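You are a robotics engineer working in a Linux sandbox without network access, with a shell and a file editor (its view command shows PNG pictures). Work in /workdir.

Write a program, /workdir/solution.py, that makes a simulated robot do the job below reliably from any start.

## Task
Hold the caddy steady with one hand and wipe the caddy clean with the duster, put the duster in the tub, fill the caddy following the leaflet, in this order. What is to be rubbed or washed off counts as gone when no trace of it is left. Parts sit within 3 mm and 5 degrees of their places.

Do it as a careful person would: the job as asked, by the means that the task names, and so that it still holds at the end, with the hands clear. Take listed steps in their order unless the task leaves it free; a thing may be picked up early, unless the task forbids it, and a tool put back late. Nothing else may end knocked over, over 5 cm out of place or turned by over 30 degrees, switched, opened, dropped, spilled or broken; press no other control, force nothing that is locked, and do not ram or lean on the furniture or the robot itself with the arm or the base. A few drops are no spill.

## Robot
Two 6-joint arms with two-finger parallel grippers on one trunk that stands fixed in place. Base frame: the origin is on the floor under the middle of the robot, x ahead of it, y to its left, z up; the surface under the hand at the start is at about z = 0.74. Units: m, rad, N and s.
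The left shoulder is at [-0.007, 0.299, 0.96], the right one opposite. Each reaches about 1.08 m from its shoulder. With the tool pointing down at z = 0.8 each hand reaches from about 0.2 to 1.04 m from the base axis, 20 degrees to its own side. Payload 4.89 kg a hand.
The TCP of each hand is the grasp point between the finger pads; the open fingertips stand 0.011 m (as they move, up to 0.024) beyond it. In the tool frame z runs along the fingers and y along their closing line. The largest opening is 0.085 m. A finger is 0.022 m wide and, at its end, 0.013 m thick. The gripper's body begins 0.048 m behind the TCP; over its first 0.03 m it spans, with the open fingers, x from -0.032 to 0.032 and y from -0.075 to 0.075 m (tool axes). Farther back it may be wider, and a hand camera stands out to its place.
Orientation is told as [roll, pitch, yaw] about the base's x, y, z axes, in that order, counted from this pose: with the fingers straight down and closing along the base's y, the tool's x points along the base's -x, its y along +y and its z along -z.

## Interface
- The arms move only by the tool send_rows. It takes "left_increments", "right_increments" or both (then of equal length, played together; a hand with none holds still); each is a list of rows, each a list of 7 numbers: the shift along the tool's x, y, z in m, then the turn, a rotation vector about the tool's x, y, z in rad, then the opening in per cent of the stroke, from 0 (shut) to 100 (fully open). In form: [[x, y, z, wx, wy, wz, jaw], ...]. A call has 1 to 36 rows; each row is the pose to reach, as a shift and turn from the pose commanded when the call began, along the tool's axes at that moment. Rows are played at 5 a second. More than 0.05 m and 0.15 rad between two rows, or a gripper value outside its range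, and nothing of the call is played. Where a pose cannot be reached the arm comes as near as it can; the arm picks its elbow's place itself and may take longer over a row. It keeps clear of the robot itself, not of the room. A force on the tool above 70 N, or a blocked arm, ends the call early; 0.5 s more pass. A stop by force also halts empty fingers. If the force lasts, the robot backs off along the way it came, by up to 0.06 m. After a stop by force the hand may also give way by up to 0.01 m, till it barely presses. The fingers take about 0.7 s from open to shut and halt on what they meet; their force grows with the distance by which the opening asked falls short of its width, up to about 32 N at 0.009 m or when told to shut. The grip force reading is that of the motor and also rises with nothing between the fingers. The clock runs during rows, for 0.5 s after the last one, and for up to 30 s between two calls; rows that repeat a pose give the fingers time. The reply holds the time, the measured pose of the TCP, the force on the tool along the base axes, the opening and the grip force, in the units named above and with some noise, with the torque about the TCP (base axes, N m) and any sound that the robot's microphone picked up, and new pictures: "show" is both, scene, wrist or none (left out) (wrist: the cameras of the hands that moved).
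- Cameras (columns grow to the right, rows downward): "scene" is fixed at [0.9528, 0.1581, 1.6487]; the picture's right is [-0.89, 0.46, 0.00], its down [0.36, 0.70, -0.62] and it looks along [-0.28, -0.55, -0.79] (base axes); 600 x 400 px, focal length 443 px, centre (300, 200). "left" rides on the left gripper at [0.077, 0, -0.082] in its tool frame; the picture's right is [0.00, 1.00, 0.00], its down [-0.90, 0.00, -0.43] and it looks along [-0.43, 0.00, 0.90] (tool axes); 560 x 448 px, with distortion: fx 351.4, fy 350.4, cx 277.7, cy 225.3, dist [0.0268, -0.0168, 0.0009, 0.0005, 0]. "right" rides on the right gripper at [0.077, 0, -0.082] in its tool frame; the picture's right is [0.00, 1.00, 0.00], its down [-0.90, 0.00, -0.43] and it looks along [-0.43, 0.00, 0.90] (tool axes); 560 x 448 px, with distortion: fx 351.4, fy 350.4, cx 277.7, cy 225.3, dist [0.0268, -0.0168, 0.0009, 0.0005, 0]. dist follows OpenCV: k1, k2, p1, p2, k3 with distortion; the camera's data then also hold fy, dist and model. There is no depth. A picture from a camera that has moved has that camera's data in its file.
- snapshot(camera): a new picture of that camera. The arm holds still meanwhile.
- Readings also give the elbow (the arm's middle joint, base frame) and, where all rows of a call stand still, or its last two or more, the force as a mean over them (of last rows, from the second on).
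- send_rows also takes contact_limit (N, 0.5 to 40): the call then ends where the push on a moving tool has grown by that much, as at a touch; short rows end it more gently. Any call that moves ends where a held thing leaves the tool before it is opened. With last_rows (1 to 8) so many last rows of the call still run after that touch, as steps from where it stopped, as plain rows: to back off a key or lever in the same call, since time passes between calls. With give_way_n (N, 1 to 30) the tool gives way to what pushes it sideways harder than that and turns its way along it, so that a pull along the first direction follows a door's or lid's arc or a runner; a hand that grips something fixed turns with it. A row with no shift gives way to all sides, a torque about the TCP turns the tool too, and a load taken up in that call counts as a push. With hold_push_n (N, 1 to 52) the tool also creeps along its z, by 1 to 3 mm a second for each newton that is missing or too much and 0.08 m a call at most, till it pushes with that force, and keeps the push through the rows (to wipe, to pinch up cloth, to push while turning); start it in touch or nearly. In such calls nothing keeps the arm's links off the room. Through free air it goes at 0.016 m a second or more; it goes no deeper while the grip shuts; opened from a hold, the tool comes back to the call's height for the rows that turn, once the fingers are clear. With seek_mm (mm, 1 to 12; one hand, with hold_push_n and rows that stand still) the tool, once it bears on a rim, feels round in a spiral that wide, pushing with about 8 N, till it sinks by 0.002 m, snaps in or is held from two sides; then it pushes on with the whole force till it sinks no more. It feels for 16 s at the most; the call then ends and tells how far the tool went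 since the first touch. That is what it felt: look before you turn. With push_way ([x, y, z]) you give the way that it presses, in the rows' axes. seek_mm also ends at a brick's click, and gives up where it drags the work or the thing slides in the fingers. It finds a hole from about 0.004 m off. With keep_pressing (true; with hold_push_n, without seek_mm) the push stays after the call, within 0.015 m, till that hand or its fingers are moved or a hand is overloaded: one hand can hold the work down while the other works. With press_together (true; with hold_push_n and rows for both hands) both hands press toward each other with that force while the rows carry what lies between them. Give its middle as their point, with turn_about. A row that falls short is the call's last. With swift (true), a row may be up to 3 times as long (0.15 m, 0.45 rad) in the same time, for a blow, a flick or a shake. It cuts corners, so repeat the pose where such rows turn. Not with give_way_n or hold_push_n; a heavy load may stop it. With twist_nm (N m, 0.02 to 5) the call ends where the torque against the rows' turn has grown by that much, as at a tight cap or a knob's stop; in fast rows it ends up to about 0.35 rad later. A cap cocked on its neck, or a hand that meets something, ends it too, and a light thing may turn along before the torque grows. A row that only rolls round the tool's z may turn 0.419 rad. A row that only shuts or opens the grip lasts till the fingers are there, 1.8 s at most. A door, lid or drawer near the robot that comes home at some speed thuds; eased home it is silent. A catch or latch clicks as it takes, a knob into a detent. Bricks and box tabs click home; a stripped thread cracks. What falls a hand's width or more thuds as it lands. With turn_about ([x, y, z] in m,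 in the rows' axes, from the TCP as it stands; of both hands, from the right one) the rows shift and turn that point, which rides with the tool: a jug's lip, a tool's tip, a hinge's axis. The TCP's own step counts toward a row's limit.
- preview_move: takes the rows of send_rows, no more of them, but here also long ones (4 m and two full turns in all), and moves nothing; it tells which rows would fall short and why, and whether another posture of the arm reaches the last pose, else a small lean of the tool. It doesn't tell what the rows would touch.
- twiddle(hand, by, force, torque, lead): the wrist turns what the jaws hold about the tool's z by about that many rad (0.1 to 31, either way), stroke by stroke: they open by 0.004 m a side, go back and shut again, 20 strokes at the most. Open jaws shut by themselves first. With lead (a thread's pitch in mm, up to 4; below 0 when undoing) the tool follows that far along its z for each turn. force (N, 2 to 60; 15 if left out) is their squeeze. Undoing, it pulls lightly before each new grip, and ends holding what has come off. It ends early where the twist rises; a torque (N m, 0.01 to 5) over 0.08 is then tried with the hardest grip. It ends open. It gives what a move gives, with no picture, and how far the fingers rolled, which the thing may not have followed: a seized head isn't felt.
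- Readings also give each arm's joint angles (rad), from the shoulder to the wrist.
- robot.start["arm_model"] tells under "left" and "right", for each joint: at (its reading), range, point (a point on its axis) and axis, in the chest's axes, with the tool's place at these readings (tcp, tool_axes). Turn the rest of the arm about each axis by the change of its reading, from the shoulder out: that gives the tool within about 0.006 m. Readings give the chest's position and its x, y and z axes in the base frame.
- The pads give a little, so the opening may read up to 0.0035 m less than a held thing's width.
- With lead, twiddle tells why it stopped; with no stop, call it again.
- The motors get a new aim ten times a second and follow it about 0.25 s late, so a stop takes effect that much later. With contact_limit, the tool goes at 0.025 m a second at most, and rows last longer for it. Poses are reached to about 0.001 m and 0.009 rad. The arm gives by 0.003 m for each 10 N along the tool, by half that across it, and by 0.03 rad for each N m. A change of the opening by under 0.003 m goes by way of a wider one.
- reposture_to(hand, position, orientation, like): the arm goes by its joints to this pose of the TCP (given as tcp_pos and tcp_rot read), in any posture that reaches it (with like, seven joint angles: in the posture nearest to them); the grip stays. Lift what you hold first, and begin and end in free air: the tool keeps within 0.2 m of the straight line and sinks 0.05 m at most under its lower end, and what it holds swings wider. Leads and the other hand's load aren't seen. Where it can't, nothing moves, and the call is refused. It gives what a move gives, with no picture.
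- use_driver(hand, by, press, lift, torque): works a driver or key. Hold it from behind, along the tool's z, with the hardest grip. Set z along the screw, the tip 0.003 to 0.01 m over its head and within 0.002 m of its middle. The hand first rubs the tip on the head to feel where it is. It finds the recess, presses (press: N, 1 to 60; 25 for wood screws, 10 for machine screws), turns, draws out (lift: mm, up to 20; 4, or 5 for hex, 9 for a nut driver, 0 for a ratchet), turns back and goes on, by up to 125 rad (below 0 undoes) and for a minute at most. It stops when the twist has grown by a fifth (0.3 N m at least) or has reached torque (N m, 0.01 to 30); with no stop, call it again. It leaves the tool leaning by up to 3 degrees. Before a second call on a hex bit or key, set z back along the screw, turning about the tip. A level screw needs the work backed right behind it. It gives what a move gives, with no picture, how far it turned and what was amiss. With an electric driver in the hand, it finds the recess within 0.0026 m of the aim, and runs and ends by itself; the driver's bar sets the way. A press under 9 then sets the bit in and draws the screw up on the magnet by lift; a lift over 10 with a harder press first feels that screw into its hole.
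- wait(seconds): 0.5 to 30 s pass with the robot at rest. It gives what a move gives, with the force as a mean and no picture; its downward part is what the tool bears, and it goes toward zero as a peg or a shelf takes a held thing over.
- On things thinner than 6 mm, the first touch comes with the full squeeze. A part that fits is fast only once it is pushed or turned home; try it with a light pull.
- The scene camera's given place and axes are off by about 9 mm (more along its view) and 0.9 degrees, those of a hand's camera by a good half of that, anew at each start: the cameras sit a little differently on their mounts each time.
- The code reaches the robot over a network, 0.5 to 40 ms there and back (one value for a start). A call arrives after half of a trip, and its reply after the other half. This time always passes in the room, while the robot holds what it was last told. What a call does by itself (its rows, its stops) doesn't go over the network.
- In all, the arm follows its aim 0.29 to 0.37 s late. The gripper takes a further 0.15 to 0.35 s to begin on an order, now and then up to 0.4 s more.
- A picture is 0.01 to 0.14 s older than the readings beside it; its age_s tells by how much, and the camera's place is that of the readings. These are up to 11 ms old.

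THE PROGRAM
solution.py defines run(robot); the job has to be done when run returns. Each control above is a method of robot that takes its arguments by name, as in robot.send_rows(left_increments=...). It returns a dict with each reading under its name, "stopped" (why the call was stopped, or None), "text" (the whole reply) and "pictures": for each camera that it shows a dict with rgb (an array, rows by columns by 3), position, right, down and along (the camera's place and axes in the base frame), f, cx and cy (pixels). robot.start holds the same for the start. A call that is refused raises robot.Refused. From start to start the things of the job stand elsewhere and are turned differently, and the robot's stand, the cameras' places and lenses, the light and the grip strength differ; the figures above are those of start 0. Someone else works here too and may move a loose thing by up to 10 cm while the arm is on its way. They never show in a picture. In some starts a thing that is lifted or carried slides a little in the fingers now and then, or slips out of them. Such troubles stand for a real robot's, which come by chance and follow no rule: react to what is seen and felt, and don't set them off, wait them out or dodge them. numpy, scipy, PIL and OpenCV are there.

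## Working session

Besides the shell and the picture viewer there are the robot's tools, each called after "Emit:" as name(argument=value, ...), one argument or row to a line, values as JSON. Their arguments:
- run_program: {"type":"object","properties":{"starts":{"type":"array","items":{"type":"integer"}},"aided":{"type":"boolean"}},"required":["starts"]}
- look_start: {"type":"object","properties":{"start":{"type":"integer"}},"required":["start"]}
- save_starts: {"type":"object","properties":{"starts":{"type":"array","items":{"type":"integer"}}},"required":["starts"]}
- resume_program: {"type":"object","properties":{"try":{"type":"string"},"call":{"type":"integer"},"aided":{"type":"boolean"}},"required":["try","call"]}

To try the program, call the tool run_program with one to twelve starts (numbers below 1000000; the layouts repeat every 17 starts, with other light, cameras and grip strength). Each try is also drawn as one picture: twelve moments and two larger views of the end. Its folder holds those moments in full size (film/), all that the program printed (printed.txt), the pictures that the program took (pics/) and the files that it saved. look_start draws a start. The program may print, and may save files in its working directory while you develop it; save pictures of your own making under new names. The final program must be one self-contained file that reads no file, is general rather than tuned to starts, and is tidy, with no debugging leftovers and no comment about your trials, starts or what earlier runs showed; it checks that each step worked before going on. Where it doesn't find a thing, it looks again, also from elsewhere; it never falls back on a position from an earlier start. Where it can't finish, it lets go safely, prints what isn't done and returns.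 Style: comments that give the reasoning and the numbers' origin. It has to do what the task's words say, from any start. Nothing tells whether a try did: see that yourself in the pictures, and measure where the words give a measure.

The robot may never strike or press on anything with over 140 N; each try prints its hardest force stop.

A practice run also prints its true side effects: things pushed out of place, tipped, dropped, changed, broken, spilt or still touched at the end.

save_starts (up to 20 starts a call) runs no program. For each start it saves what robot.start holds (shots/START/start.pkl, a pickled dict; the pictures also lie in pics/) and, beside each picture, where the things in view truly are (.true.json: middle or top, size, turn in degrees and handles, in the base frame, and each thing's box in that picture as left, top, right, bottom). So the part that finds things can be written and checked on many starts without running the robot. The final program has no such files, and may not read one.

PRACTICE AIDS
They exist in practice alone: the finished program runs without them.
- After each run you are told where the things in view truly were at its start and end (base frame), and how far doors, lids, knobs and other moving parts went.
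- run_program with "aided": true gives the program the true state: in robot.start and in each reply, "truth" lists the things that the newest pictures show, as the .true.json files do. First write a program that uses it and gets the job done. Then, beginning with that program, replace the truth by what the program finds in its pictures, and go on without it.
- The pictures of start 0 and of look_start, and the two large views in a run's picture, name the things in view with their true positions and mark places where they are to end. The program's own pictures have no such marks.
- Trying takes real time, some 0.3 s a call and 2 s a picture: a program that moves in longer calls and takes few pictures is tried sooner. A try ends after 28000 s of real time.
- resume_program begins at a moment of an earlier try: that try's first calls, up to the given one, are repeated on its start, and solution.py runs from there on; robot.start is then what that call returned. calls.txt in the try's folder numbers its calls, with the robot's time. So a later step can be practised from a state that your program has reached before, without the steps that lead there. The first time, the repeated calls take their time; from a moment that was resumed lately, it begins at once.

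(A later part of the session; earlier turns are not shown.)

```bash
cd /workdir && ls && cat build.sh && wc -l p1_vision.py p2_arm.py p3_job.py && cat p1_vision.py
```

```text
__pycache__
base.py
build.sh
cfg.py
col.py
collect.py
dev.py
dm.py
drop.py
e1.py
e2.py
e3.py
e4.py
f1.py
f2.py
f3.py
f4.py
f5.py
fal.py
geo.py
kin.py
leaf.py
lv.py
m1.py
m2.py
m3.py
mont.py
my
p1_vision.py
p2_arm.py
p3_job.py
pics
runs
shots
skip.py
solution.py
start0
t1.py
t10.py
t11.py
t12.py
t13.py
t14.py
t15.py
t16.py
t17.py
t2.py
t3.py
t4.py
t5.py
t6.py
t7.py
t8.py
t9.py
tab.py
#!/bin/sh
# build.sh [extra files]: the program, with development wrappers appended
cd /workdir && cat p1_vision.py p2_arm.py p3_job.py "$@" > solution.py && python3 -m py_compile solution.py
  640 p1_vision.py
  228 p2_arm.py
  775 p3_job.py
 1643 total
"""Wipe the tissue caddy, put the duster in the tub and fill the caddy.

The leaflet's steps are: two dividers into the slots of the front compartment,
the tissue pack into the rear one, the slotted lid over it, and last the pots:
seen from the front, green on the left, orange in the middle, purple on the right.

Things are found by matching their outlines in the hand cameras' pictures, after
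each camera's mount has been calibrated on the caddy. Every thing is looked at
again just before it is gripped, in the hand, and after it has been set down.

A pose is a 4 x 4 matrix. A thing's frame has its origin in the middle of its
underside, y along its length and z up; the caddy's x points from front to rear.
Lengths are in m. Sizes were measured on the things with the hand cameras.
"""
from collections import namedtuple
from functools import partial
from itertools import chain, product, starmap

import cv2
import numpy as np
from scipy import fft, ndimage
from scipy.spatial.transform import Rotation

TABLE = 0.740           # height of the work surface, from the task
TRAY_FLOOR = 0.005      # the trays' floors over the table
CADDY_FLOOR = 0.0035
RIM = 0.082             # the caddy's height
FRONT_WALL = -0.0625    # x of the caddy's soiled outer face
POCKET_X = -0.0306      # middle of the front compartment
REAR_X = 0.0317         # middle of the rear compartment
MIDDLE_WALL = 0.0011
SLOT_Y = 0.037
POCKET_Y = 0.0742       # half way between a divider and the end wall
ALOFT = TABLE + 0.123   # 13 mm over the tallest things, the sticks in the pots
PATCH_STEP = 0.002
UP = np.array([0.0, 0.0, 1.0])


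# ------------------------------------------------------------------ geometry

def turn(vector):
    return Rotation.from_rotvec(vector).as_matrix()


def turn_of(matrix):
    return Rotation.from_matrix(matrix[:3, :3]).as_rotvec()


def pose(position=(0, 0, 0), axes=np.eye(3)):
    result = np.eye(4)
    result[:3, :3], result[:3, 3] = axes, position
    return result


def upright(x, y, z, yaw=0.0):
    return pose((x, y, z), turn(UP * yaw))


def shifted(frame, shift):
    return pose(frame[:3, 3] + shift, frame[:3, :3])


def inverse(frame):
    return np.linalg.inv(frame)


def apply(frame, points):
    return np.asarray(points) @ frame[:3, :3].T + frame[:3, 3]


def yaw_of(frame):
    return np.arctan2(-frame[0, 1], frame[1, 1])


def wrap(angle, period=2 * np.pi):
    return (angle + period / 2) % period - period / 2


def length(vector):
    return float(np.linalg.norm(vector))


def unit(vector):
    return vector / length(vector)


def apart(a, b):
    """Level distance between two poses."""
    return length(a[:2, 3] - b[:2, 3])


def bearing(vector):
    return np.arctan2(vector[1], vector[0])


def lattice(boxes, count):
    """Points spread through boxes, each given by its lowest and highest corner."""
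    steps = np.stack(np.meshgrid(*[np.linspace(0, 1, count)] * 3), -1).reshape(-1, 3)
    return np.vstack([low + steps * (high - low) for low, high in boxes])


def gap(points, frame, boxes):
    """The least distance from points to boxes that are given in a frame."""
    local = apply(inverse(frame), points)[:, None]
    outside = np.maximum(np.maximum(boxes[:, 0] - local, local - boxes[:, 1]), 0)
    return np.sqrt((outside ** 2).sum(2).min())


# -------------------------------------------------------------------- shapes

# Hue (degrees), its tolerance and the least saturation in the plane of
# log(red / green) and log(blue / green), counted from the table's grey.
HUES = {'red': (-12, 22, 0.55), 'wood': (-66, 14, 0.3), 'orange': (-54, 16, 0.65),
        'teal': (163, 22, 0.14), 'green': (-137, 30, 0.35), 'purple': (58, 28, 0.3),
        'blue': (111, 13, 0.17)}

# An ink is a mix of red, green and blue that is higher inside an edge than outside it.
LIGHT, WHITE = (0.33, 0.33, 0.33), (1, 0, 0)
INKS = {'red': (1, -1, 0), 'wood': (1, 0, -1), 'orange': (1, -0.4, -0.6),
        'teal': (-1, 0.7, 0.5), 'green': (-0.7, 1, -0.3), 'purple': (0.4, -1, 0.6)}


def segment(a, b, outward, ink, spacing=0.005):
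    """Edge samples, a row each: point, tangent, outward direction, ink."""
    a, b = np.array(a, float), np.array(b, float)
    count = max(2, round(length(b - a) / spacing))
    points = a + (b - a) * (np.arange(count)[:, None] + 0.5) / count
    return np.hstack([points, np.tile([*(b - a) / length(b - a), *outward, *ink], (count, 1))])


def arc(y, z, radius, start, end, side, ink):
    count = max(3, round(abs(end - start) * radius / 0.003))
    angle = start + (end - start) * (np.arange(count) + 0.5) / count
    c, s, o = np.cos(angle), np.sin(angle), np.zeros(count)
    return np.c_[radius * c, y + radius * s, o + z, -s, c, o, side * c, side * s, o,
                 np.tile(ink, (count, 1))]


def rectangle(x0, x1, y, z, corner, side, ink, spacing=0.005):
    """A level rectangle without its corners; side is -1 for a hole."""
    return np.vstack([
        segment((x0, corner - y, z), (x0, y - corner, z), (-side, 0, 0), ink, spacing),
        segment((x1, corner - y, z), (x1, y - corner, z), (side, 0, 0), ink, spacing),
        segment((x0 + corner, -y, z), (x1 - corner, -y, z), (0, -side, 0), ink, spacing * 0.6),
        segment((x0 + corner, y, z), (x1 - corner, y, z), (0, side, 0), ink, spacing * 0.6)])


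def oval(radius, y, z, side, ink):
    y -= radius
    return np.vstack([segment((-radius, -y, z), (-radius, y, z), (-side, 0, 0), ink),
                      segment((radius, -y, z), (radius, y, z), (side, 0, 0), ink),
                      arc(y, z, radius, 0, np.pi, side, ink),
                      arc(-y, z, radius, np.pi, 2 * np.pi, side, ink)])


class Shape:
    """A thing's size, colour, height over the table at rest, and the edges of its top.

    `boxes` (lowest and highest corner of each) make up its body.
    """
    is_round = False

    def __init__(self, size, colour, foot, top, boxes=None):
        self.size, self.colour, self.foot, self.top = np.array(size), colour, foot, top
        self.height = size[2]
        self.boxes = np.array(boxes or [(self.size * (-0.5, -0.5, 0), self.size * (0.5, 0.5, 1))])
        self.corners = np.minimum(lattice(self.boxes, 2), self.size)
        self.points = lattice(self.boxes, 7)
        self.middle = UP * self.height / 2
        self.upturned = pose(2 * self.middle, turn((0, np.pi, 0)))

    def edges(self, eye):
        """The edges that show from a point given in the thing's frame."""
        return self.top


class Block(Shape):
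    """A box whose level and upright edges are rounded by `radii`, with `marks` on its top."""

    def __init__(self, size, colour, foot, radii, marks=np.zeros((0, 12)), stand=0.0):
        x, y, z = np.array(size) * (0.5, 0.5, 1) - 0.3 * radii[0]
        self.radii, self.marks, self.stand = radii, marks, stand
        self.spacing = max(0.003, size[1] / 40)
        super().__init__(size, colour, foot, np.vstack([
            rectangle(-x, x, y, z, radii[1], 1, INKS[colour], self.spacing), marks]))

    def edges(self, eye):
        """The marks and the outline: where the line of sight grazes a rounded edge."""
        found = [self.marks[self.marks[:, 2] < eye[2]]]
        for plane, k in (([1, 2], 0), ([0, 2], 1), ([0, 1], 2)):
            radius, corner = self.radii[::-1] if k == 2 else self.radii
            along = np.eye(3)[k] * (self.size[k] / 2 - corner - 0.002)
            for signs in product((1, -1), repeat=2):
                axis, outward = UP * self.height / 2, np.zeros(3)
                axis[plane] += (self.size[plane] / 2 - radius) * signs
                a, b = (eye - axis)[plane] * signs
                if (a > radius) != (b > radius) and along[k] > 0.002:
                    angle = np.arctan2(b, a) + np.sign(a - b) * np.arccos(radius / np.hypot(a, b))
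                    outward[plane] = np.array([np.cos(angle), np.sin(angle)]) * signs
                    point = axis + radius * outward
                    found.append(segment(point - along, point + along, outward,
                                         INKS[self.colour], self.spacing))
        found = np.vstack(found)
        # A stand hides the foot this far to either side of the middle.
        return found[(found[:, 2] > 0.002) | (np.abs(found[:, 1]) >= self.stand)]


class Tub(Block):
    def edges(self, eye):
        """Only the rim's part of the outline, for the walls taper."""
        found = super().edges(eye)
        return found[(found[:, 2] > self.height / 2) & (found[:, 5] == 0)]


class Pot(Shape):
    is_round = True
    RADIUS, BORE = 0.0255, 0.0231

    def __init__(self, colour):
        rim = [arc(0, 0.095, radius, 0, 2 * np.pi, side, INKS[colour])
               for radius, side in ((self.RADIUS, 1), (self.BORE, -1))]
        boxes = [((-x, -y, 0), (x, y, z)) for x, y, z in (
            (self.RADIUS, 0.01, 0.095), (0.01, self.RADIUS, 0.095), (0.019, 0.019, 0.105))]
        super().__init__((0.051, 0.051, 0.095), colour, TRAY_FLOOR, np.vstack(rim), boxes)

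    def edges(self, eye):
        """The rim but for what the sticks hide, the two flanks and the foot's outline."""
        distance, ink = length(eye[:2]), INKS[self.colour]
        if distance < 1.3 * self.RADIUS:
            return self.top
        towards, spread = bearing(eye), np.arccos(self.RADIUS / distance)
        steep = distance < 0.2 * (eye[2] - self.height)
        rim = steep | (self.top[:, :2] @ eye[:2] > -0.3 * self.RADIUS * distance)
        rim &= (eye[2] > self.height + 0.15 * distance) | (
            (self.top[:, :2] @ eye[:2] > 0.2 * self.RADIUS * distance)
            & ((self.top[:, :3] * self.top[:, 6:9]).sum(1) > 0))
        foot = (-spread, spread) if eye[2] > 0 else (spread, 2 * np.pi - spread)
        found = [self.top[rim], arc(0, 0.001, self.RADIUS, *(towards + np.array(foot)), 1, ink)]
        for angle in (towards - spread, towards + spread):
            out = np.array([np.cos(angle), np.sin(angle), 0])
            found.append(segment(out * self.RADIUS + UP * 0.004,
                                 out * self.RADIUS + UP * 0.092, out, ink, 0.004))
        return np.vstack(found)


CADDY = Shape((0.125, 0.224, RIM), None, 0.0, np.vstack([
    rectangle(-0.0625, 0.0625, 0.112, RIM, 0.008, 1, LIGHT),
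    rectangle(-0.0597, -0.0015, 0.1092, RIM, 0.006, -1, LIGHT),
    rectangle(0.0036, 0.0597, 0.1092, RIM, 0.006, -1, LIGHT)]),
    [((x0, -0.112, 0), (x1, 0.112, RIM))
     for x0, x1 in ((-0.0625, -0.0597), (-0.0015, 0.0036), (0.0597, 0.0625))]
    + [((-0.0625, y, 0), (0.0625, y + 0.0028, RIM)) for y in (-0.112, 0.1092)]
    + [((x, y - 0.0055, 0), (x + 0.004, y + 0.0055, 0.078))     # the ribs that form the slots
       for x, y in product((-0.0597, -0.0055), (-SLOT_Y, SLOT_Y))])
TUB = Tub((0.142, 0.222, 0.054), 'red', 0.0, (0.002, 0.020))
DIVIDER = Block((0.005, 0.0565, 0.076), 'wood', TRAY_FLOOR, (0.0005, 0.0005), stand=0.019)
PACK = Block((0.0505, 0.1956, 0.066), 'teal', TRAY_FLOOR, (0.004, 0.004),
             oval(0.0114, 0.0711, 0.0662, 1, WHITE))
LID = Shape((0.060, 0.224, 0.015), 'wood', 0.0125, np.vstack([
    rectangle(-0.030, 0.030, 0.112, 0.015, 0.008, 1, INKS['wood']),
    oval(0.011, 0.071, 0.015, -1, INKS['wood'])]))
# The duster as it hangs from a pinch in its middle; it has no outline to be matched.
DUSTER = Shape((0.08, 0.08, 0.10), 'blue', 0.0, None)


class Thing:
    """A thing of the job and where it was last seen."""

    def __init__(self, name, shape):
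        self.name, self.shape = name, shape
        self.pose = None
        self.inside = False     # it has been put into the caddy


# -------------------------------------------------------------------- vision

class View:
    """One picture with its camera, and the bodies (owner, pose, boxes) that stood in it."""

    def __init__(self, picture, mount=None, bodies=()):
        u, _, vt = np.linalg.svd(np.array([picture[k] for k in ('right', 'down', 'along')]).T)
        self.camera, self.bodies = pose(picture['position'], u @ vt), bodies
        self.rough = mount is None      # the camera's mount has not been calibrated
        if not self.rough:
            self.camera = self.camera @ mount
        self.focal = np.array([picture['f'], picture.get('fy', picture['f'])])
        self.centre = np.array([picture['cx'], picture['cy']])
        self.lens = np.array(picture.get('dist', np.zeros(5)), float)
        rgb = np.asarray(picture['rgb'], np.float32)
        # White balance on the greys (table, caddy, wall), sought round the lamps' warm tint.
        logs = np.log(rgb[::4, ::4].reshape(-1, 3) + 4)
        logs = logs[(logs[:, 1] >= np.median(logs[:, 1])) & (logs.max(1) < np.log(250))]
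        tints, tint = logs - logs[:, 1:2], np.array([0.08, 0.0, -0.18])
        for radius in (0.22, 0.12):
            grey = np.linalg.norm(tints - tint, axis=1) < radius
            if grey.sum() > 200:
                tint = np.median(tints[grey], axis=0)
        self.grey = float(np.exp(np.median(logs[grey, 1]))) if grey.any() else 130.0
        self.rgb = (rgb * np.exp(-tint)).astype(np.float32)
        logs = np.log(cv2.GaussianBlur(self.rgb, (0, 0), 0.7) + 4)
        a, b = logs[..., 0] - logs[..., 1], logs[..., 2] - logs[..., 1]
        self.hue, self.saturation = np.degrees(np.arctan2(b, a)), np.hypot(a, b)

    def project(self, points, camera=None):
        local = apply(inverse(self.camera if camera is None else camera), points)
        # Points far out of view are kept where the lens model still holds.
        flat = np.clip(local[..., :2] / np.maximum(local[..., 2:], 0.005), -1.5, 1.5)
        x, y = flat[..., 0], flat[..., 1]
        r, (k1, k2, p1, p2, _) = x * x + y * y, self.lens
        gain = 1 + k1 * r + k2 * r * r
        bent = np.stack([x * gain + 2 * p1 * x * y + p2 * (r + 2 * x * x),
                         y * gain + p1 * (r + 2 * y * y) + 2 * p2 * x * y], -1)
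        return bent * self.focal + self.centre

    def frames(self, pixels, margin=4):
        size = np.array(self.hue.shape[::-1])
        return ((pixels >= margin) & (pixels < size - 1 - margin)).all(-1)

    def shows(self, points, *ignored):
        """Which points are in the picture and behind no body but the things to be ignored."""
        free = self.frames(self.project(points))
        for owner, frame, boxes in self.bodies:
            if owner not in ignored:
< truncated lines 388-433 >
...t *= seen / (np.abs(gradient) + 0.02)
    spectrum = fft.fft2(gradient.astype(np.complex64), [fft.next_fast_len(len(flat))] * 2)
    points, inward = shape.top[:, :2] @ (1, 1j) / step, -shape.top[:, 6:8] @ (1, 1j)
    inward[(shape.top[:, 9:] == WHITE).all(1)] *= -1    # white is a hole in the colour
    # The ends count as much as the sides, or the outline would slide along its length.
    end = np.abs(inward.imag) > np.abs(inward.real)
    inward /= 2 * np.where(end, end.sum(), (~end).sum())
    best, best_yaw = np.full(flat.shape, -1.0, np.float32), np.zeros(flat.shape)
    yaws = 1 if shape.is_round else int(np.pi * half / 2.5)
    for yaw in np.arange(yaws) * np.pi / yaws:
        kernel, turned = np.zeros_like(spectrum), (points * np.exp(1j * yaw)).round()
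        np.add.at(kernel, (turned.imag.astype(int), turned.real.astype(int)),
                  inward * np.exp(1j * yaw))
        score = fft.ifft2(spectrum * fft.fft2(kernel).conj()).real[:len(flat), :len(flat)]
        best_yaw[score > best] = yaw
        best = np.maximum(best, score)
    best[np.linalg.norm(grid[..., :2] - middle[:2], axis=2) > radius] = -1
    found = []
    for _ in range(count):
        v, u = np.unravel_index(best.argmax(), best.shape)
        if best[v, u] < 0.1:
            break
        found.append(upright(*grid[v, u, :2], z, best_yaw[v, u]))
        cv2.circle(best, (int(u), int(v)), int(0.02 / step), -1, -1)
    return found


def find_edges(view, camera, edges, frame, reach, any_ground):
    """Seek each edge sample across its direction, up to `reach` pixels from where it should be.

    With `any_ground`, every change of colour counts, though less than one in the edge's ink.
    Returns the pixels found, the directions searched, and which samples were found.
    """
    points = apply(frame, edges[:, :3])
    pixels = view.project(points, camera)
    tangent = view.project(points + 1e-3 * edges[:, 3:6] @ frame[:3, :3].T, camera) - pixels
    tangent /= np.linalg.norm(tangent, axis=1, keepdims=True) + 1e-9
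    outward = view.project(points + 1e-2 * edges[:, 6:9] @ frame[:3, :3].T, camera) - pixels
    normal = tangent[:, ::-1] * (-1, 1)
    normal *= np.where((normal * outward).sum(1) < 0, -1, 1)[:, None]
    across, along = np.arange(-reach - 2.5, reach + 2.6, 0.5), np.arange(-2, 3) * 1.2
    probes = (pixels[:, None, None] + normal[:, None, None] * across[:, None, None]
              + tangent[:, None, None] * along[:, None]).reshape(len(edges), -1, 2)
    profile = cv2.remap(view.rgb, probes.astype(np.float32), None, cv2.INTER_CUBIC,
                        borderMode=cv2.BORDER_REPLICATE)
    profile = profile.reshape(len(edges), len(across), len(along), 3).mean(2)
    change = -2 * ndimage.gaussian_filter1d(profile, 1.3, axis=1, order=1)
    slope = (change * edges[:, None, 9:]).sum(2)
    if any_ground:
        slope = np.maximum(slope, 0.3 * np.linalg.norm(change, axis=2))
    contrast = slope / (profile.max(2).mean(1, keepdims=True) + 15)
    peak = (slope > np.roll(slope, 1, 1)) & (slope >= np.roll(slope, -1, 1))
    # A fall of 1.2 % a pixel stands clear of the grain; near and strong edges are preferred.
    worth = (peak & (np.abs(across) <= reach) & (contrast > 0.012)) * np.minimum(contrast, 0.12)
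    worth = worth * np.exp(-(across / reach) ** 2)
    rows, i = np.arange(len(edges)), worth.argmax(1).clip(1, len(across) - 2)
    a, b, c = slope[rows, i - 1], slope[rows, i], slope[rows, i + 1]
    offset = across[i] + np.clip(0.25 * (a - c) / np.minimum(a - 2 * b + c, -1e-9), -0.5, 0.5)
    return pixels + normal * offset[:, None], normal, worth[rows, i] > 0


class Fit:
    """A thing's pose as fitted to its edges in one or more views.

    `slack` is how far the pose may be off along and about the axes of `pivot`, or else
    the room's axes (standard deviations; 0 holds it). With `mount_slack` the camera's mount is fitted
    too, beginning from the edges at the `seeds`, one pose for each view.
    `support` is the share of the edge samples in view that lie on an edge of the picture
    (a geometric mean over the edges' directions, so that ends count as much as sides),
    `share` that of all samples that are in view, and `worth` joins them with the colour.
    """

    def __init__(self, views, thing, guess, slack, pivot=None, reach=10,
                 mount_slack=(0,) * 6, seeds=None, any_ground=False):
        pivot = pose(apply(guess, thing.shape.middle)) if pivot is None else pivot
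        slack = np.array([*slack, *mount_slack], float)
        free, state = np.flatnonzero(slack), np.zeros(12)

        def unpack(values):
            return (pivot @ pose(values[:3], turn(values[3:6])) @ inverse(pivot) @ guess,
                    pose(values[6:9], turn(values[9:])))

        def misses(values):
            frame, mount = unpack(values)
            return [((view.project(apply(frame, points), view.camera @ mount) - pixels)
                     * normal).sum(1) for view, (points, pixels, normal) in zip(views, matches)]

        for reach in [r for r in (24, 16, 10, 6, 4) if r <= reach] + [3, 2, 2]:
            frame, mount = unpack(state)
            matches, tallies = [], []
            for view, seed in zip(views, seeds or [frame] * len(views)):
                camera = view.camera @ mount
                edges = thing.shape.edges((inverse(seed) @ camera)[:3, 3])
                showing = view.shows(apply(seed, edges[:, :3]), thing)
                pixels, normal, found = find_edges(view, camera, edges, seed, reach, any_ground)
                found &= showing
                matches.append((edges[found, :3], pixels[found], normal[found]))
                ways = np.abs(edges[:, 3:6]).argmax(1)
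                tallies.append((np.bincount(ways[showing], minlength=3), ways[found]))
            scale = 20 if seeds else max(0.5, reach / 4)
            for _ in range(3):      # Gauss-Newton with Cauchy weights against stray edges
                miss = np.concatenate(misses(state))
                jacobian = np.array([(np.concatenate(misses(state + 1e-6 * np.eye(12)[i])) - miss)
                                     / 1e-6 for i in free]).T
                weight = 1 / (1 + (miss / scale) ** 2)
                stiffness = jacobian.T * weight @ jacobian + np.diag(slack[free] ** -2)
                state[free] -= np.linalg.solve(
                    stiffness, jacobian.T @ (weight * miss) + state[free] / slack[free] ** 2)
            seeds = None
        self.pose, self.mount = unpack(state)
        supports = []
        for view, miss, (shown, ways) in zip(views, misses(state), tallies):
            # A pixel, or from close by the 0.4 mm to which the shapes are known.
            distance = length(apply(self.pose, UP * thing.shape.height) - view.camera[:3, 3])
            good = np.bincount(ways[np.abs(miss) < max(1, 0.0004 * view.focal[0] / distance)],
                               minlength=3)
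            shares = good[shown >= 6] / shown[shown >= 6]
            supports.append(shares.prod() ** (1 / len(shares)) if len(shares) else 0.0)
        self.support = np.mean(supports); self.supports = supports
        self.share = sum(shown) / len(edges)
        self.colour = colour_share(views[-1], thing, self.pose)
        self.worth = self.support * min(1.0, self.share / 0.25) * min(1.0, self.colour + 0.4)
        # How well the edges pin the position down, for a pixel of noise on each.
        self.spread = np.sqrt(np.diag(np.linalg.inv(stiffness))[free < 3].max(initial=0))


def colour_share(view, thing, frame):
    """How much of the top's border has the thing's colour."""
    shape = thing.shape
    edges = shape.top[(shape.top[:, 9:] != WHITE).any(1)]
    points = apply(frame, edges[:, :3] - 0.0012 * edges[:, 6:9])
    u, v = view.project(points[view.shows(points, thing)]).round().astype(int).T
    match = view.colour(shape.colour) if shape.colour else view.saturation < 0.25
    return float(match[v, u].mean()) if len(u) else 0.0


def measure(view, thing, guess):
    """Fit a thing whose tilt is known.

    Its height is left open if the camera is not calibrated, or if the thing
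    does not fit at the height guessed: it may have left its tray for the table.
    """
    if view.rough:
        return Fit([view], thing, guess, (0.01, 0.01, 0.005, 0.01, 0.01, 0.1))
    fit = Fit([view], thing, guess, (0.01, 0.01, 0, 0, 0, 0.1))
    if fit.worth < 0.7 and thing.shape.foot:
        free = Fit([view], thing, guess, (0.01, 0.01, 0.005, 0, 0, 0.1))
        if free.worth > fit.worth + 0.1:
            return free
    return fit


def detect(view, thing, middle, radius, count):
    """Fits of the thing, standing upright within `radius` of `middle`, the best first."""
    # From close by, a mount that is 5 mm off changes the outline's size too much for one height.
    rises = (0, -0.005, 0.005) if view.rough and radius < 0.2 else (0,)
    fits = []
    for rise in rises:
        z = TABLE + thing.shape.foot + rise
        for guess in candidates(view, thing.shape, z, middle, radius, count):
            # An outline is the same both ways round: the front faces the robot, as it did.
            yaw = bearing(guess[:3, 3]) if thing.pose is None else yaw_of(thing.pose)
            if not thing.shape.is_round:
                yaw += wrap(yaw_of(guess) - yaw, np.pi)
            fits.append(measure(view, thing, upright(*guess[:3, 3], yaw)))
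    return sorted(fits, key=lambda fit: -fit.worth)


def patches(view, thing, middle, radius):
    """A grid on the table, a mask of the thing's colour on it, and its whole patches' outlines.

    Wood and orange also show on other parts, and on the floor, which runs out of view.
    """
    grid = level_grid(middle, radius, TABLE, PATCH_STEP)
    flat, seen = view.flatten(view.colour(thing.shape.colour), grid)
    mask = whole = (flat > 0.3) & seen
    if thing.shape.colour in ('wood', 'orange'):
        unlike = [owner for owner, _, _ in view.bodies
                  if owner and owner.shape in (CADDY, TUB, PACK)]
        mask[mask] = view.shows(grid[mask], thing, *unlike)
        mask = ndimage.binary_opening(mask, np.ones((2, 2)))
        whole = mask & ~ndimage.binary_propagation(mask & ~ndimage.binary_erosion(seen), mask=mask)
    contours, _ = cv2.findContours(whole.astype(np.uint8), cv2.RETR_EXTERNAL, cv2.CHAIN_APPROX_NONE)
    return grid, mask, [cv2.convexHull(contour) for contour in contours
                        if cv2.contourArea(contour) * PATCH_STEP ** 2 > 0.0002]


def likely_spots(view, thing, middle, radius):
    """The middles of the two largest patches that may be the thing, 3 cm over the table."""
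    grid, _, outlines = patches(view, thing, middle, radius)
    largest = 4 * np.sort(thing.shape.size)[1:].prod() / PATCH_STEP ** 2
    outlines = sorted((each for each in outlines if cv2.contourArea(each) < largest),
                      key=cv2.contourArea)[:-3:-1]
    spots = [grid[tuple(np.int32(cv2.minAreaRect(outline)[0])[::-1])] for outline in outlines]
    eye = view.camera[:3, 3]
    return [spot + (eye - spot) * 0.03 / (eye[2] - TABLE) for spot in spots]


def silhouette_poses(views, thing, middle):
    """Poses near a point whose silhouettes cover the thing's patches best, the best first.

    Random poses are scored in all views, and ever fewer of the best climb on by random steps.
    """
    shape, random, maps = thing.shape, np.random.default_rng(0), []
    for view in views:
        grid, mask, outlines = patches(view, thing, middle, 0.12 + shape.size.max() / 2)
        # Another colour speaks against the thing, but hardly where the thing could be hidden.
        open_ground = view.shows(grid.reshape(-1, 3), thing).reshape(mask.shape)
        worth = np.where(mask, 0.2, np.where(open_ground, -1, -0.1))
        for outline in outlines:
            cv2.fillConvexPoly(worth, outline, 1)
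        maps.append((view.camera[:3, 3], worth))

    def score(centres, turns):
        corners = (shape.corners - shape.middle) @ turns.transpose(0, 2, 1)
        lowest = corners[..., 2].min(1)
        centres[:, 2] = np.clip(centres[:, 2], TABLE - lowest, ALOFT - lowest)
        totals = np.zeros(len(centres))
        for eye, worth in maps:
            rays = corners + centres[:, None] - eye
            spots = eye + rays * (TABLE - eye[2]) / np.minimum(rays[..., 2:], -0.02)
            for i, cells in enumerate((spots - grid[0, 0])[..., :2] / PATCH_STEP):
                outline = cv2.convexHull(cells.round().astype(np.int32))
                mask = cv2.fillConvexPoly(np.zeros(worth.shape, np.uint8), outline, 1)
                totals[i] += worth[mask > 0].sum()
        return totals

    centres = middle + random.normal(0, 0.025, (1500, 3))
    turns = Rotation.from_quat(random.normal(size=(1500, 4))).as_matrix()
    totals = score(centres, turns)
    for count, step in np.geomspace((300, 0.008), (16, 0.0006), 90):
        best = np.argsort(-totals)[:round(count)]
        centres, turns, totals = centres[best], turns[best], totals[best]
        moved = centres + random.normal(0, step, centres.shape)
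        turned = turn(random.normal(0, 30 * step, centres.shape)) @ turns
        new = score(moved, turned)
        better = new > totals
        centres[better], turns[better], totals[better] = moved[better], turned[better], new[better]
    return [pose(centres[i], turns[i]) @ pose(-shape.middle) for i in np.argsort(-totals)
            if totals[i] > 0]


def sticks_show(views, pot, frame):
    """Above 0 if the top of a pot at this pose shows sticks, below 0 if it is plain.

    The colour varies by over a quarter among sticks, and by an eighth at most on an underside.
    """
    size, vote = pot.shape.size, 0.0
    points = apply(frame, lattice([(size * (-0.25, -0.25, 1), size * (0.25, 0.25, 1))], 7))
    for view in views:
        sight = view.camera[:3, 3] - points.mean(0)
        u, v = view.project(points[view.shows(points, pot)]).round().astype(int).T
        if len(u) > len(points) / 2:
            colours = view.rgb[v, u] + 10
            variation = min(length(colours.std(0)) / length(colours.mean(0)), 0.3)
            vote += (variation - 0.2) * max(0, frame[:3, 2] @ sight / length(sight) - 0.1)
    return vote


def any_attitude(views, thing, middle):
    """The best fit of a thing that may stand, lean or lie, though not on its head."""
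    shape, fits = thing.shape, []
    for found in silhouette_poses(views, thing, middle)[::3]:
        twins = [frame for frame in (found, found @ shape.upturned) if frame[2, 2] > -0.5]
        if shape.is_round:
            twins = [max(twins, key=partial(sticks_show, views, thing))]
        for frame in twins:
            for reach in (6, 10):
                fits.append(Fit(views, thing, frame, (0.005,) * 3 + (0.1,) * 3, reach=reach,
                                any_ground=True))
                frame = fits[-1].pose
    return max(fits, key=lambda fit: fit.support, default=None)
```

```bash
cd /workdir && cat p2_arm.py && cat dev.py skip.py drop.py cfg.py
```

```text
# ---------------------------------------------------------------------- arms

class Setback(Exception):
    """A step went wrong in a way that another attempt may mend."""


DOWN = np.diag([-1.0, 1.0, -1.0])       # the tool's axes at orientation [0, 0, 0]
CAMERA = np.array([0.077, 0.0, -0.082])  # its place and line of sight in the tool frame
SIGHT = np.array([-0.43, 0.0, 0.90])
STROKE = 0.085


def attitude(azimuth, lean=0.0, spin=0.0):
    """Tool axes that lean from straight down towards an azimuth; spin 0 has the camera behind."""
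    return turn(UP * azimuth) @ turn((0, -lean, 0)) @ turn(UP * spin) @ DOWN


def fingertip(width):
    """How far the fingertips stand beyond the TCP (felt on the table at six openings)."""
    return float(np.interp(width, [0.017, 0.034, 0.051, 0.068, 0.085],
                           [0.024, 0.023, 0.021, 0.017, 0.011]))


def tips_at(point, axes, width):
    """The tool pose that has the middle of the fingertips at a point."""
    return pose(point - axes[:, 2] * fingertip(width), axes)


def hand_boxes(width):
    """The hand in the tool frame: fingers, their links, then body, wrist, plug and camera."""
    tip, y, boxes = fingertip(width), width / 2, []
    for x, outer, back, front in ((0.011, y + 0.013, 0.040, 0.0), (0.020, y + 0.021, 0.055, 0.031),
                                  (0.020, 0.6 * y + 0.05, 0.090, 0.047)):
        boxes += [((-x, y, tip - back), (x, outer, tip - front)),
                  ((-x, -outer, tip - back), (x, -y, tip - front))]
    return np.array(boxes + [((-0.035, -0.045, -0.2), (0.035, 0.045, -0.048)),
                             ((-0.055, -0.055, -0.3), (0.055, 0.055, -0.16)),
                             ((-0.058, -0.03, -0.125), (0, 0.03, -0.085)),
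                             ((0, -0.02, -0.113), (0.095, 0.02, -0.087))])


def subdivide(poses, step, twist):
    """The poses after the first, with as many between them as the row limits need."""
    rows = []
    for a, b in zip(poses, poses[1:]):
        shift, rotation = b[:3, 3] - a[:3, 3], turn_of(inverse(a) @ b)
        count = int(np.ceil(max(length(shift) / step, length(rotation) / twist, 0.5)))
        rows += [pose(a[:3, 3] + shift * k / count, a[:3, :3] @ turn(rotation * k / count))
                 for k in range(1, count + 1)]
    return rows


class Arm:
    """One arm with its hand and camera."""
    # From the arm model: the wrist's centre lies HAND behind the TCP, WRIST beyond the
    # forearm's end and SIDEWAYS inside the arm's plane. STRETCH leaves the elbow bent
    # by 0.27 rad, and SPIN keeps 0.1 rad from the last joint's stop.
    HAND, WRIST, SIDEWAYS, STRETCH, SPIN = 0.242, 0.100, 0.134, 0.8095, 2.95

    def __init__(self, robot, name, readings):
        self.robot, self.name, self.readings = robot, name, readings
        self.side = 1 if name == 'left' else -1
        self.shoulder = (np.array(robot.start['arm_model'][name]['point'][0])
                         + robot.start['chest position'])
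        self.aim, self.opening = self.tool, STROKE      # as last commanded
        self.ceiling = ALOFT                # the height at which it passes over everything
        self.mount = None                   # the camera's offset from its given place
        self.load, self.hold = None, None   # the thing held and its pose in the tool frame
        self.span = 0.0                     # the load's width between the fingers

    @property
    def tool(self):
        angles = self.readings[self.name + '_tcp_rot']
        return pose(self.readings[self.name + '_tcp_pos'],
                    Rotation.from_euler('xyz', angles).as_matrix() @ DOWN)

    @property
    def width(self):
        return self.readings[self.name + '_width']

    def wrist(self, tool):
        return tool[:3, 3] - self.HAND * tool[:3, 2]

    def linkage(self, wrist, pointing):
        """The axis of the last joint but one, and how far the arm is stretched."""
        out = wrist - self.shoulder
        heading = bearing(out) + self.side * np.arcsin(min(1, self.SIDEWAYS / length(out[:2])))
        normal = np.array([-np.sin(heading), np.cos(heading), 0])
        axis = np.cross(pointing, normal)
        axis /= length(axis)
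        return axis, length(out - self.WRIST * axis + self.side * self.SIDEWAYS * normal)

    def posture(self, tool):
        """The arm's stretch and the last joint's angle at a tool pose."""
        axis, stretch = self.linkage(self.wrist(tool), tool[:3, 2])
        return stretch, np.arctan2(-axis @ tool[:3, 1], -axis @ tool[:3, 0])

    def reaches(self, tool, spare=0.0):
        stretch, spin = self.posture(tool)
        return stretch <= self.STRETCH - spare and abs(spin) <= self.SPIN

    def within_reach(self, tool):
        """The pose, drawn level towards the shoulder if the arm is too short for it."""
        for _ in range(3):
            inward = (self.shoulder - self.wrist(tool)) * (1, 1, 0)
            tool = shifted(tool, inward / length(inward)
                           * max(0, self.posture(tool)[0] - self.STRETCH))
        return tool

    def aloft(self, tool):
        """The pose, raised till the hand and its load pass over everything."""
        points = lattice(hand_boxes(self.width), 2)
        if self.load:
            points = np.vstack([points, apply(self.hold, lattice(self.load.shape.boxes, 2))])
        rise = self.ceiling - apply(tool, points)[:, 2].min()
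        return self.within_reach(shifted(tool, UP * max(0, rise)))

    def run(self, poses, opening=None, step=0.04, twist=0.135, **options):
        """Move through tool poses; tells whether the arm went all the way unstopped."""
        if opening is not None:
            self.opening = opening
        jaw = float(np.clip(100 * self.opening / STROKE, 0, 100))
        rows = subdivide([self.aim, *poses], step, twist)
        while rows:
            batch, rows = rows[:22], rows[22:]      # 22 rows turn by less than half a turn
            moves = [inverse(self.aim) @ row for row in batch]
            moves = [[*move[:3, 3].tolist(), *turn_of(move).tolist(), jaw] for move in moves]
            try:
                reply = self.robot.send_rows(**options, **{self.name + '_increments': moves})
            except self.robot.Refused as refusal:
                raise Setback(f'the {self.name} arm refused a move: {refusal}') from refusal
            self.readings.update(reply)
            # After a stop, a push or a shortfall the robot counts from where the hand is.
            # Otherwise the error is mostly the joints' friction, some 0.5 mm anew with each
            # move, so only a part of it is taken as an error of the aim.
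            error = inverse(batch[-1]) @ self.tool
            short = length(error[:3, 3]) > 0.006 or length(turn_of(error)) > 0.025
            gain = 1 if short or self.readings['stopped'] or 'hold_push_n' in options else 0.3
            self.aim = batch[-1] @ pose(gain * error[:3, 3], turn(gain * turn_of(error)))
            if self.load and self.width < max(0.0015, self.span - 0.012):
                lost, self.load = self.load, None
                lost.pose = self.tool @ self.hold
                raise Setback(f'the {lost.name} slipped out of the {self.name} hand')
            if self.readings['stopped']:
                return False
        return not short or 'hold_push_n' in options

    def move(self, *poses, **options):
        if not self.run(poses, **options):
            raise Setback(f'the {self.name} arm was stopped: '
                          + (self.readings['stopped'] or 'out of reach'))

    def press(self, poses, force, way, **options):
        """Move through poses while the tool pushes with a force along a direction of the room."""
        self.move(*poses, hold_push_n=force, push_way=(way @ self.aim[:3, :3]).tolist(), **options)

    def feel(self, target, limit, step=0.003):
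        """Go slowly to a pose; tells whether a touch of `limit` newtons came first."""
        if not self.run([target], step=step, contact_limit=limit) and not self.readings['stopped']:
            raise Setback(f'the {self.name} arm fell short')
        return bool(self.readings['stopped'])

    def true_up(self, target):
        """Take out the level error, up to 2 mm, that the joints' friction leaves after a move."""
        for _ in range(3):
            miss = (target - self.tool)[:3, 3] * (1, 1, 0)
            if length(miss) > 0.0006:
                self.move(shifted(self.aim, 0.8 * miss))

    def travel(self, target, opening=None):
        """Go up, over everything and down to a pose, and come to rest there.

        The wrist goes straight and the last joint turns evenly, so the whole way
        is within reach and never crosses that joint's stop.
        """
        ends = self.aloft(self.aim), self.aloft(target)
        states = [np.r_[self.wrist(end), end[:3, 2], self.posture(end)[1]] for end in ends]
        change = states[1] - states[0]
        step = 0.03 if self.load else 0.04
        count = int(np.ceil(max(apart(*ends) / step, length(change[:3]) / step,
                                (abs(change[6]) + length(change[3:6])) / 0.12, 1)))
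        way = [ends[0]]
        for share in np.arange(1, count) / count:
            wrist, pointing, (spin,) = np.split(states[0] + share * change, [3, 6])
            pointing /= length(pointing)
            x = -turn(-pointing * spin) @ self.linkage(wrist, pointing)[0]
            way.append(self.aloft(pose(wrist + self.HAND * pointing,
                                       np.c_[x, np.cross(pointing, x), pointing])))
        self.move(*way, ends[1], target, target, target, opening=opening, step=step * 1.15)

    def grip(self, opening):
        """Set the fingers; a row that does nothing else lasts till they are there."""
        self.move(self.aim, opening=opening)

    def release(self, opening, rise):
        self.load = None
        self.grip(opening)
        self.move(self.within_reach(shifted(self.aim, UP * rise)), step=0.01)

    def leaning(self, point, width, closing=None):
        """The most upright pose within reach that has the fingertips at a point.

        The fingers close across the lean, so that both stand equally high, or else
        along the azimuth `closing`.
        """
        azimuth = bearing(point - self.shoulder)
        spin = 0.0 if closing is None else wrap(closing - np.pi / 2 - azimuth, np.pi)
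        for lean in np.arange(0, 0.8, 0.04):
            tool = tips_at(point, attitude(azimuth, lean, spin), width)
            if self.reaches(shifted(tool, UP * 0.08), 0.005):
                return tool
        return None

    def viewpoint(self, point, distance, spin=0.0, least_lean=-0.2):
        """The most upright pose within reach that has a point in the middle of the picture."""
        for lean in np.arange(least_lean, 0.8, 0.05):
            axes = attitude(bearing(point - self.shoulder), lean, spin)
            tool = pose(point - axes @ (CAMERA + distance * SIGHT), axes)
            if self.reaches(tool):
                break
        return self.aloft(tool)

    def park(self):
        rest = pose(self.shoulder + (0.29, 0.13 * self.side, 0.09), attitude(0.0))
        if length(self.tool[:3, 3] - rest[:3, 3]) > 0.02:
            self.travel(rest)


# ---- development wrapper (not in the final program)
import time, pickle, traceback, sys, warnings; warnings.simplefilter("ignore")
_T0 = time.time(); _N = [0]; _ROOM = []; _LOG = []
_F = open('log.txt', 'w'); _print = print
def print(*a, **k):
    _print(*a, file=_F, flush=True)
    if str(a[0]).startswith(('Setback', 'Not done')): _print(*a)
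def _p(*a):
    t = _ROOM[0].readings['t'] if _ROOM else 0
    print(f'[{t:6.1f} {time.time()-_T0:4.0f}s c{_C[0]}]', *a, flush=True)
_C = [0]
def _fmt(P):
    r = np.degrees(Rotation.from_matrix(P[:3, :3]).as_euler('xyz'))
    return '(%.1f %.1f %.1f | %.1f %.1f %.1f)' % (*(1000 * P[:3, 3]), *r)
_ri = Room.__init__
def _init(self, robot):
    _ri(self, robot); _ROOM[:] = [self]
Room.__init__ = _init
_vi = View.__init__
def _vinit(self, picture, mount=None, bodies=()):
    _vi(self, picture, mount, bodies); _N[0] += 1; self.n = _N[0]
    _LOG.append(dict(n=self.n, pic={**picture, 'rgb': cv2.imencode('.png', np.asarray(picture['rgb']))[1]}, mount=mount,
                     bodies=[(o.name if o else None, f, b) for o, f, b in bodies], fits=[],
                     read={k: v for k, v in _ROOM[0].readings.items() if k not in ('pictures', 'arm_model', 'text')}))
    self.log = _LOG[-1]
    held = [a for a in _ROOM[0].arms if a.load]
    if held and 'truth' in _ROOM[0].readings:
        a = held[0]; c = apply(a.tool @ a.hold, UP * a.load.shape.height / 2)
        near = [t for t in _ROOM[0].readings['truth'] if 'centre' in t and t['name'] != 'caddy' and length(np.array(t['centre']) - c) < 0.035]
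        for t in near: _p('  truth', t['name'], 'off', (1000 * (np.array(t['centre']) - c)).round(), 'yaw', t.get('yaw'), 'tilt', t.get('tilt'))
View.__init__ = _vinit
_fi = Fit.__init__
def _finit(self, views, thing, guess, slack, *a, **k):
    _fi(self, views, thing, guess, slack, *a, **k)
    who = sys._getframe(1).f_code.co_name
    if who == 'measure': who = sys._getframe(2).f_code.co_name
    views[-1].log['fits'].append((thing.name, who, guess, self.pose, self.worth))
    first = who == 'fit' and sum(f[1] == 'fit' for f in views[-1].log['fits']) == 1
    if who not in ('detect', 'fit', 'any_attitude') or first:
        _p(f'  fit v{views[-1].n} {who} {thing.name}', _fmt(self.pose), 'd', _fmt(inverse(guess) @ self.pose),
           'sup %.2f sh %.2f col %.2f w %.2f sp %.2f' % (self.support, self.share, self.colour, self.worth, 1000 * self.spread),
           *([_fmt(self.mount)] if len(views) > 1 else []))
Fit.__init__ = _finit
class _Robot:
    def __init__(self, robot): self._r = robot; self.start = robot.start; self.Refused = robot.Refused
    def __getattr__(self, name):
        f = getattr(self._r, name)
        def call(**k):
            r = f(**k); _C[0] += 1
            odd = [a[:40] for a in r if a not in self.start and 'mean' not in a and 'allow' not in a and a not in ('truth', 'taken') and 'stopped' not in a]
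            if r.get('stopped') or odd: _p('  reply', name, str(r.get('stopped'))[:110], odd)
            return r
        return call
def _trace(cls, name, after=None):
    f = getattr(cls, name)
    def g(self, *a, **k):
        if not after: _p(name, *[getattr(x, 'name', '') for x in a])
        r = f(self, *a, **k)
        if after: after(self, r, *a, **k)
        return r
    setattr(cls, name, g)
for _c, _ns in ((Room, 'locate calibrate confirm survey survey_parts'), (Filling, 'take insert seek_caddy nudge set_down'), (Wiping, 'find pinch put_down inspect hold rub stow wipe')):
    for _n in _ns.split():
        if hasattr(_c, _n): _trace(_c, _n)
_trace(Room, 'sightings', lambda s, r, v, th, *a: _p(f'  sight v{v.n}', th.name, *['%s %.2f' % (_fmt(f.pose), f.worth) for f in r]))
_trace(Filling, 'plan', lambda s, r, part: _p('  plan', r[0].name, 'w%.0f lean %.0f>%.0f' % (1000 * r[1].width, np.degrees(lean_of(r[1].frame @ r[1].tool)), np.degrees(lean_of(r[2] @ r[1].tool))), 'tip', (1000 * apply(r[1].tool, UP * fingertip(r[1].width))).round(), 'to', _fmt(r[2]), r[3]))
_aa = any_attitude
def any_attitude(views, thing, middle):
    f = _aa(views, thing, middle)
    _p('STUDY', views[0].n, thing.name, middle.round(3), f and (apply(f.pose, thing.shape.middle).round(3), f.pose[:3, 2].round(2), np.round(f.supports, 2)), _truth(thing))
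    return f
def _truth(part):
    key = {'divider': 'divider', 'tissue pack': 'pack', 'lid': 'lid', 'purple pot': 'tooth', 'orange pot': 'stirrer', 'green pot': 'sugar'}[part.name]
    return [(t['centre'], t['tilt']) for t in _ROOM[0].readings.get('truth', []) if key in t['name'] and 'tray' not in t['name'] and 'centre' in t]
_trace(Filling, 'sight', lambda s, r, arm: _p('  hold', _fmt(arm.hold), r))
def _err(arm, target, point): return (1000 * (apply(arm.tool, point) - apply(target, point))).round(1)
_trace(Arm, 'feel', lambda s, r, target, *a, **k: _p('  feel', r, 'err', _err(s, target, s.hold[:3, 3] if s.load else np.zeros(3)), 'F', s.readings[s.name + '_wrist_force']))
_trace(Arm, 'grip', lambda s, r, o: _p('  grip', o, s.width, s.readings[s.name + '_gripper_force']))
_trace(Arm, 'press', lambda s, r, *a, **k: _p('  press', _fmt(inverse(_ROOM[0].caddy.pose) @ s.tool @ pose(UP * 0.024, DOWN)), 'w', s.width, 'F', s.readings['left_wrist_force'], s.readings['right_wrist_force']))
_run = run
def run(robot):
    try: _run(_Robot(robot))
    except Exception: traceback.print_exc(file=_F); _print(traceback.format_exc()[-400:])
    _p('end')
    r = robot.snapshot(camera='scene')
    if 'truth' in r:
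        tr = r['truth'] + robot.snapshot(camera='left')['truth']; room = _ROOM[0]
        c = [t for t in tr if t['name'] == 'caddy']
        if c:
            C = upright(*c[0]['centre'][:2], TABLE, np.radians(c[0]['yaw'] + 90)); out = []
            for part in room.parts:
                g = apply(part.goal, UP * part.shape.height / 2)
                key = {'divider': 'divider', 'tissue pack': 'pack', 'lid': 'lid', 'purple pot': 'tooth', 'orange pot': 'stirrer', 'green pot': 'sugar'}[part.name]
                e = [apply(inverse(C), t['centre']) - g for t in tr if key in t['name'] and 'centre' in t]
                if e: out.append('%s %.1f %.1f %.0f' % (key, *(1000 * min(e, key=length))))
            print('truth errors', '; '.join(out))
    pickle.dump(_LOG, open('log.pkl', 'wb'))
SKIP = True

# ---- development only: let go of parts on purpose, to practise on fallen ones
import zlib
_RNG = []
DROPS = {}
_ar = Arm.run
def _droprun(self, poses, opening=None, step=0.04, twist=0.135, **options):
    if not _RNG: _RNG.append(np.random.default_rng(zlib.crc32(np.asarray(self.robot.start['pictures']['scene']['rgb']).tobytes()) + SEED))
    rng, part = _RNG[0], self.load
    if part and sys._getframe(2).f_code.co_name == 'travel' and len(poses) > 9 and id(part) not in DROPS:
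        DROPS[id(part)] = rng.random() < CHANCE.get(part.name.split()[-1], 0)
        if DROPS[id(part)]:
            rows = subdivide([self.aim, *poses], step, twist)
            k = int(rng.integers(1, len(rows) - 2)); _p('DROP', part.name, k, len(rows))
            head = rows[:max(1, k - 2)]; _ar(self, head[:-3] or head[:1], step=0.045) if len(head) > 4 else None
            rest = rows[max(0, len(head) - 3) if len(head) > 4 else 0:k + 3]
            moves = [inverse(self.aim) @ r for r in rest]
            jaws = [0] * (len(rest) - 4) + [min(100, 100 * (self.width + 0.014) / STROKE)] * 4
            self.robot.send_rows(**{self.name + '_increments': [[*m[:3, 3].tolist(), *turn_of(m).tolist(), j] for m, j in zip(moves, jaws[-len(rest):])]})
            self.aim = rest[-1]
            return _ar(self, [self.aim], opening=0)
    return _ar(self, poses, opening, step, twist, **options)
Arm.run = _droprun
SEED = 1; CHANCE = dict(divider=0.3, pack=0.4, lid=0.4, pot=0.35)
```

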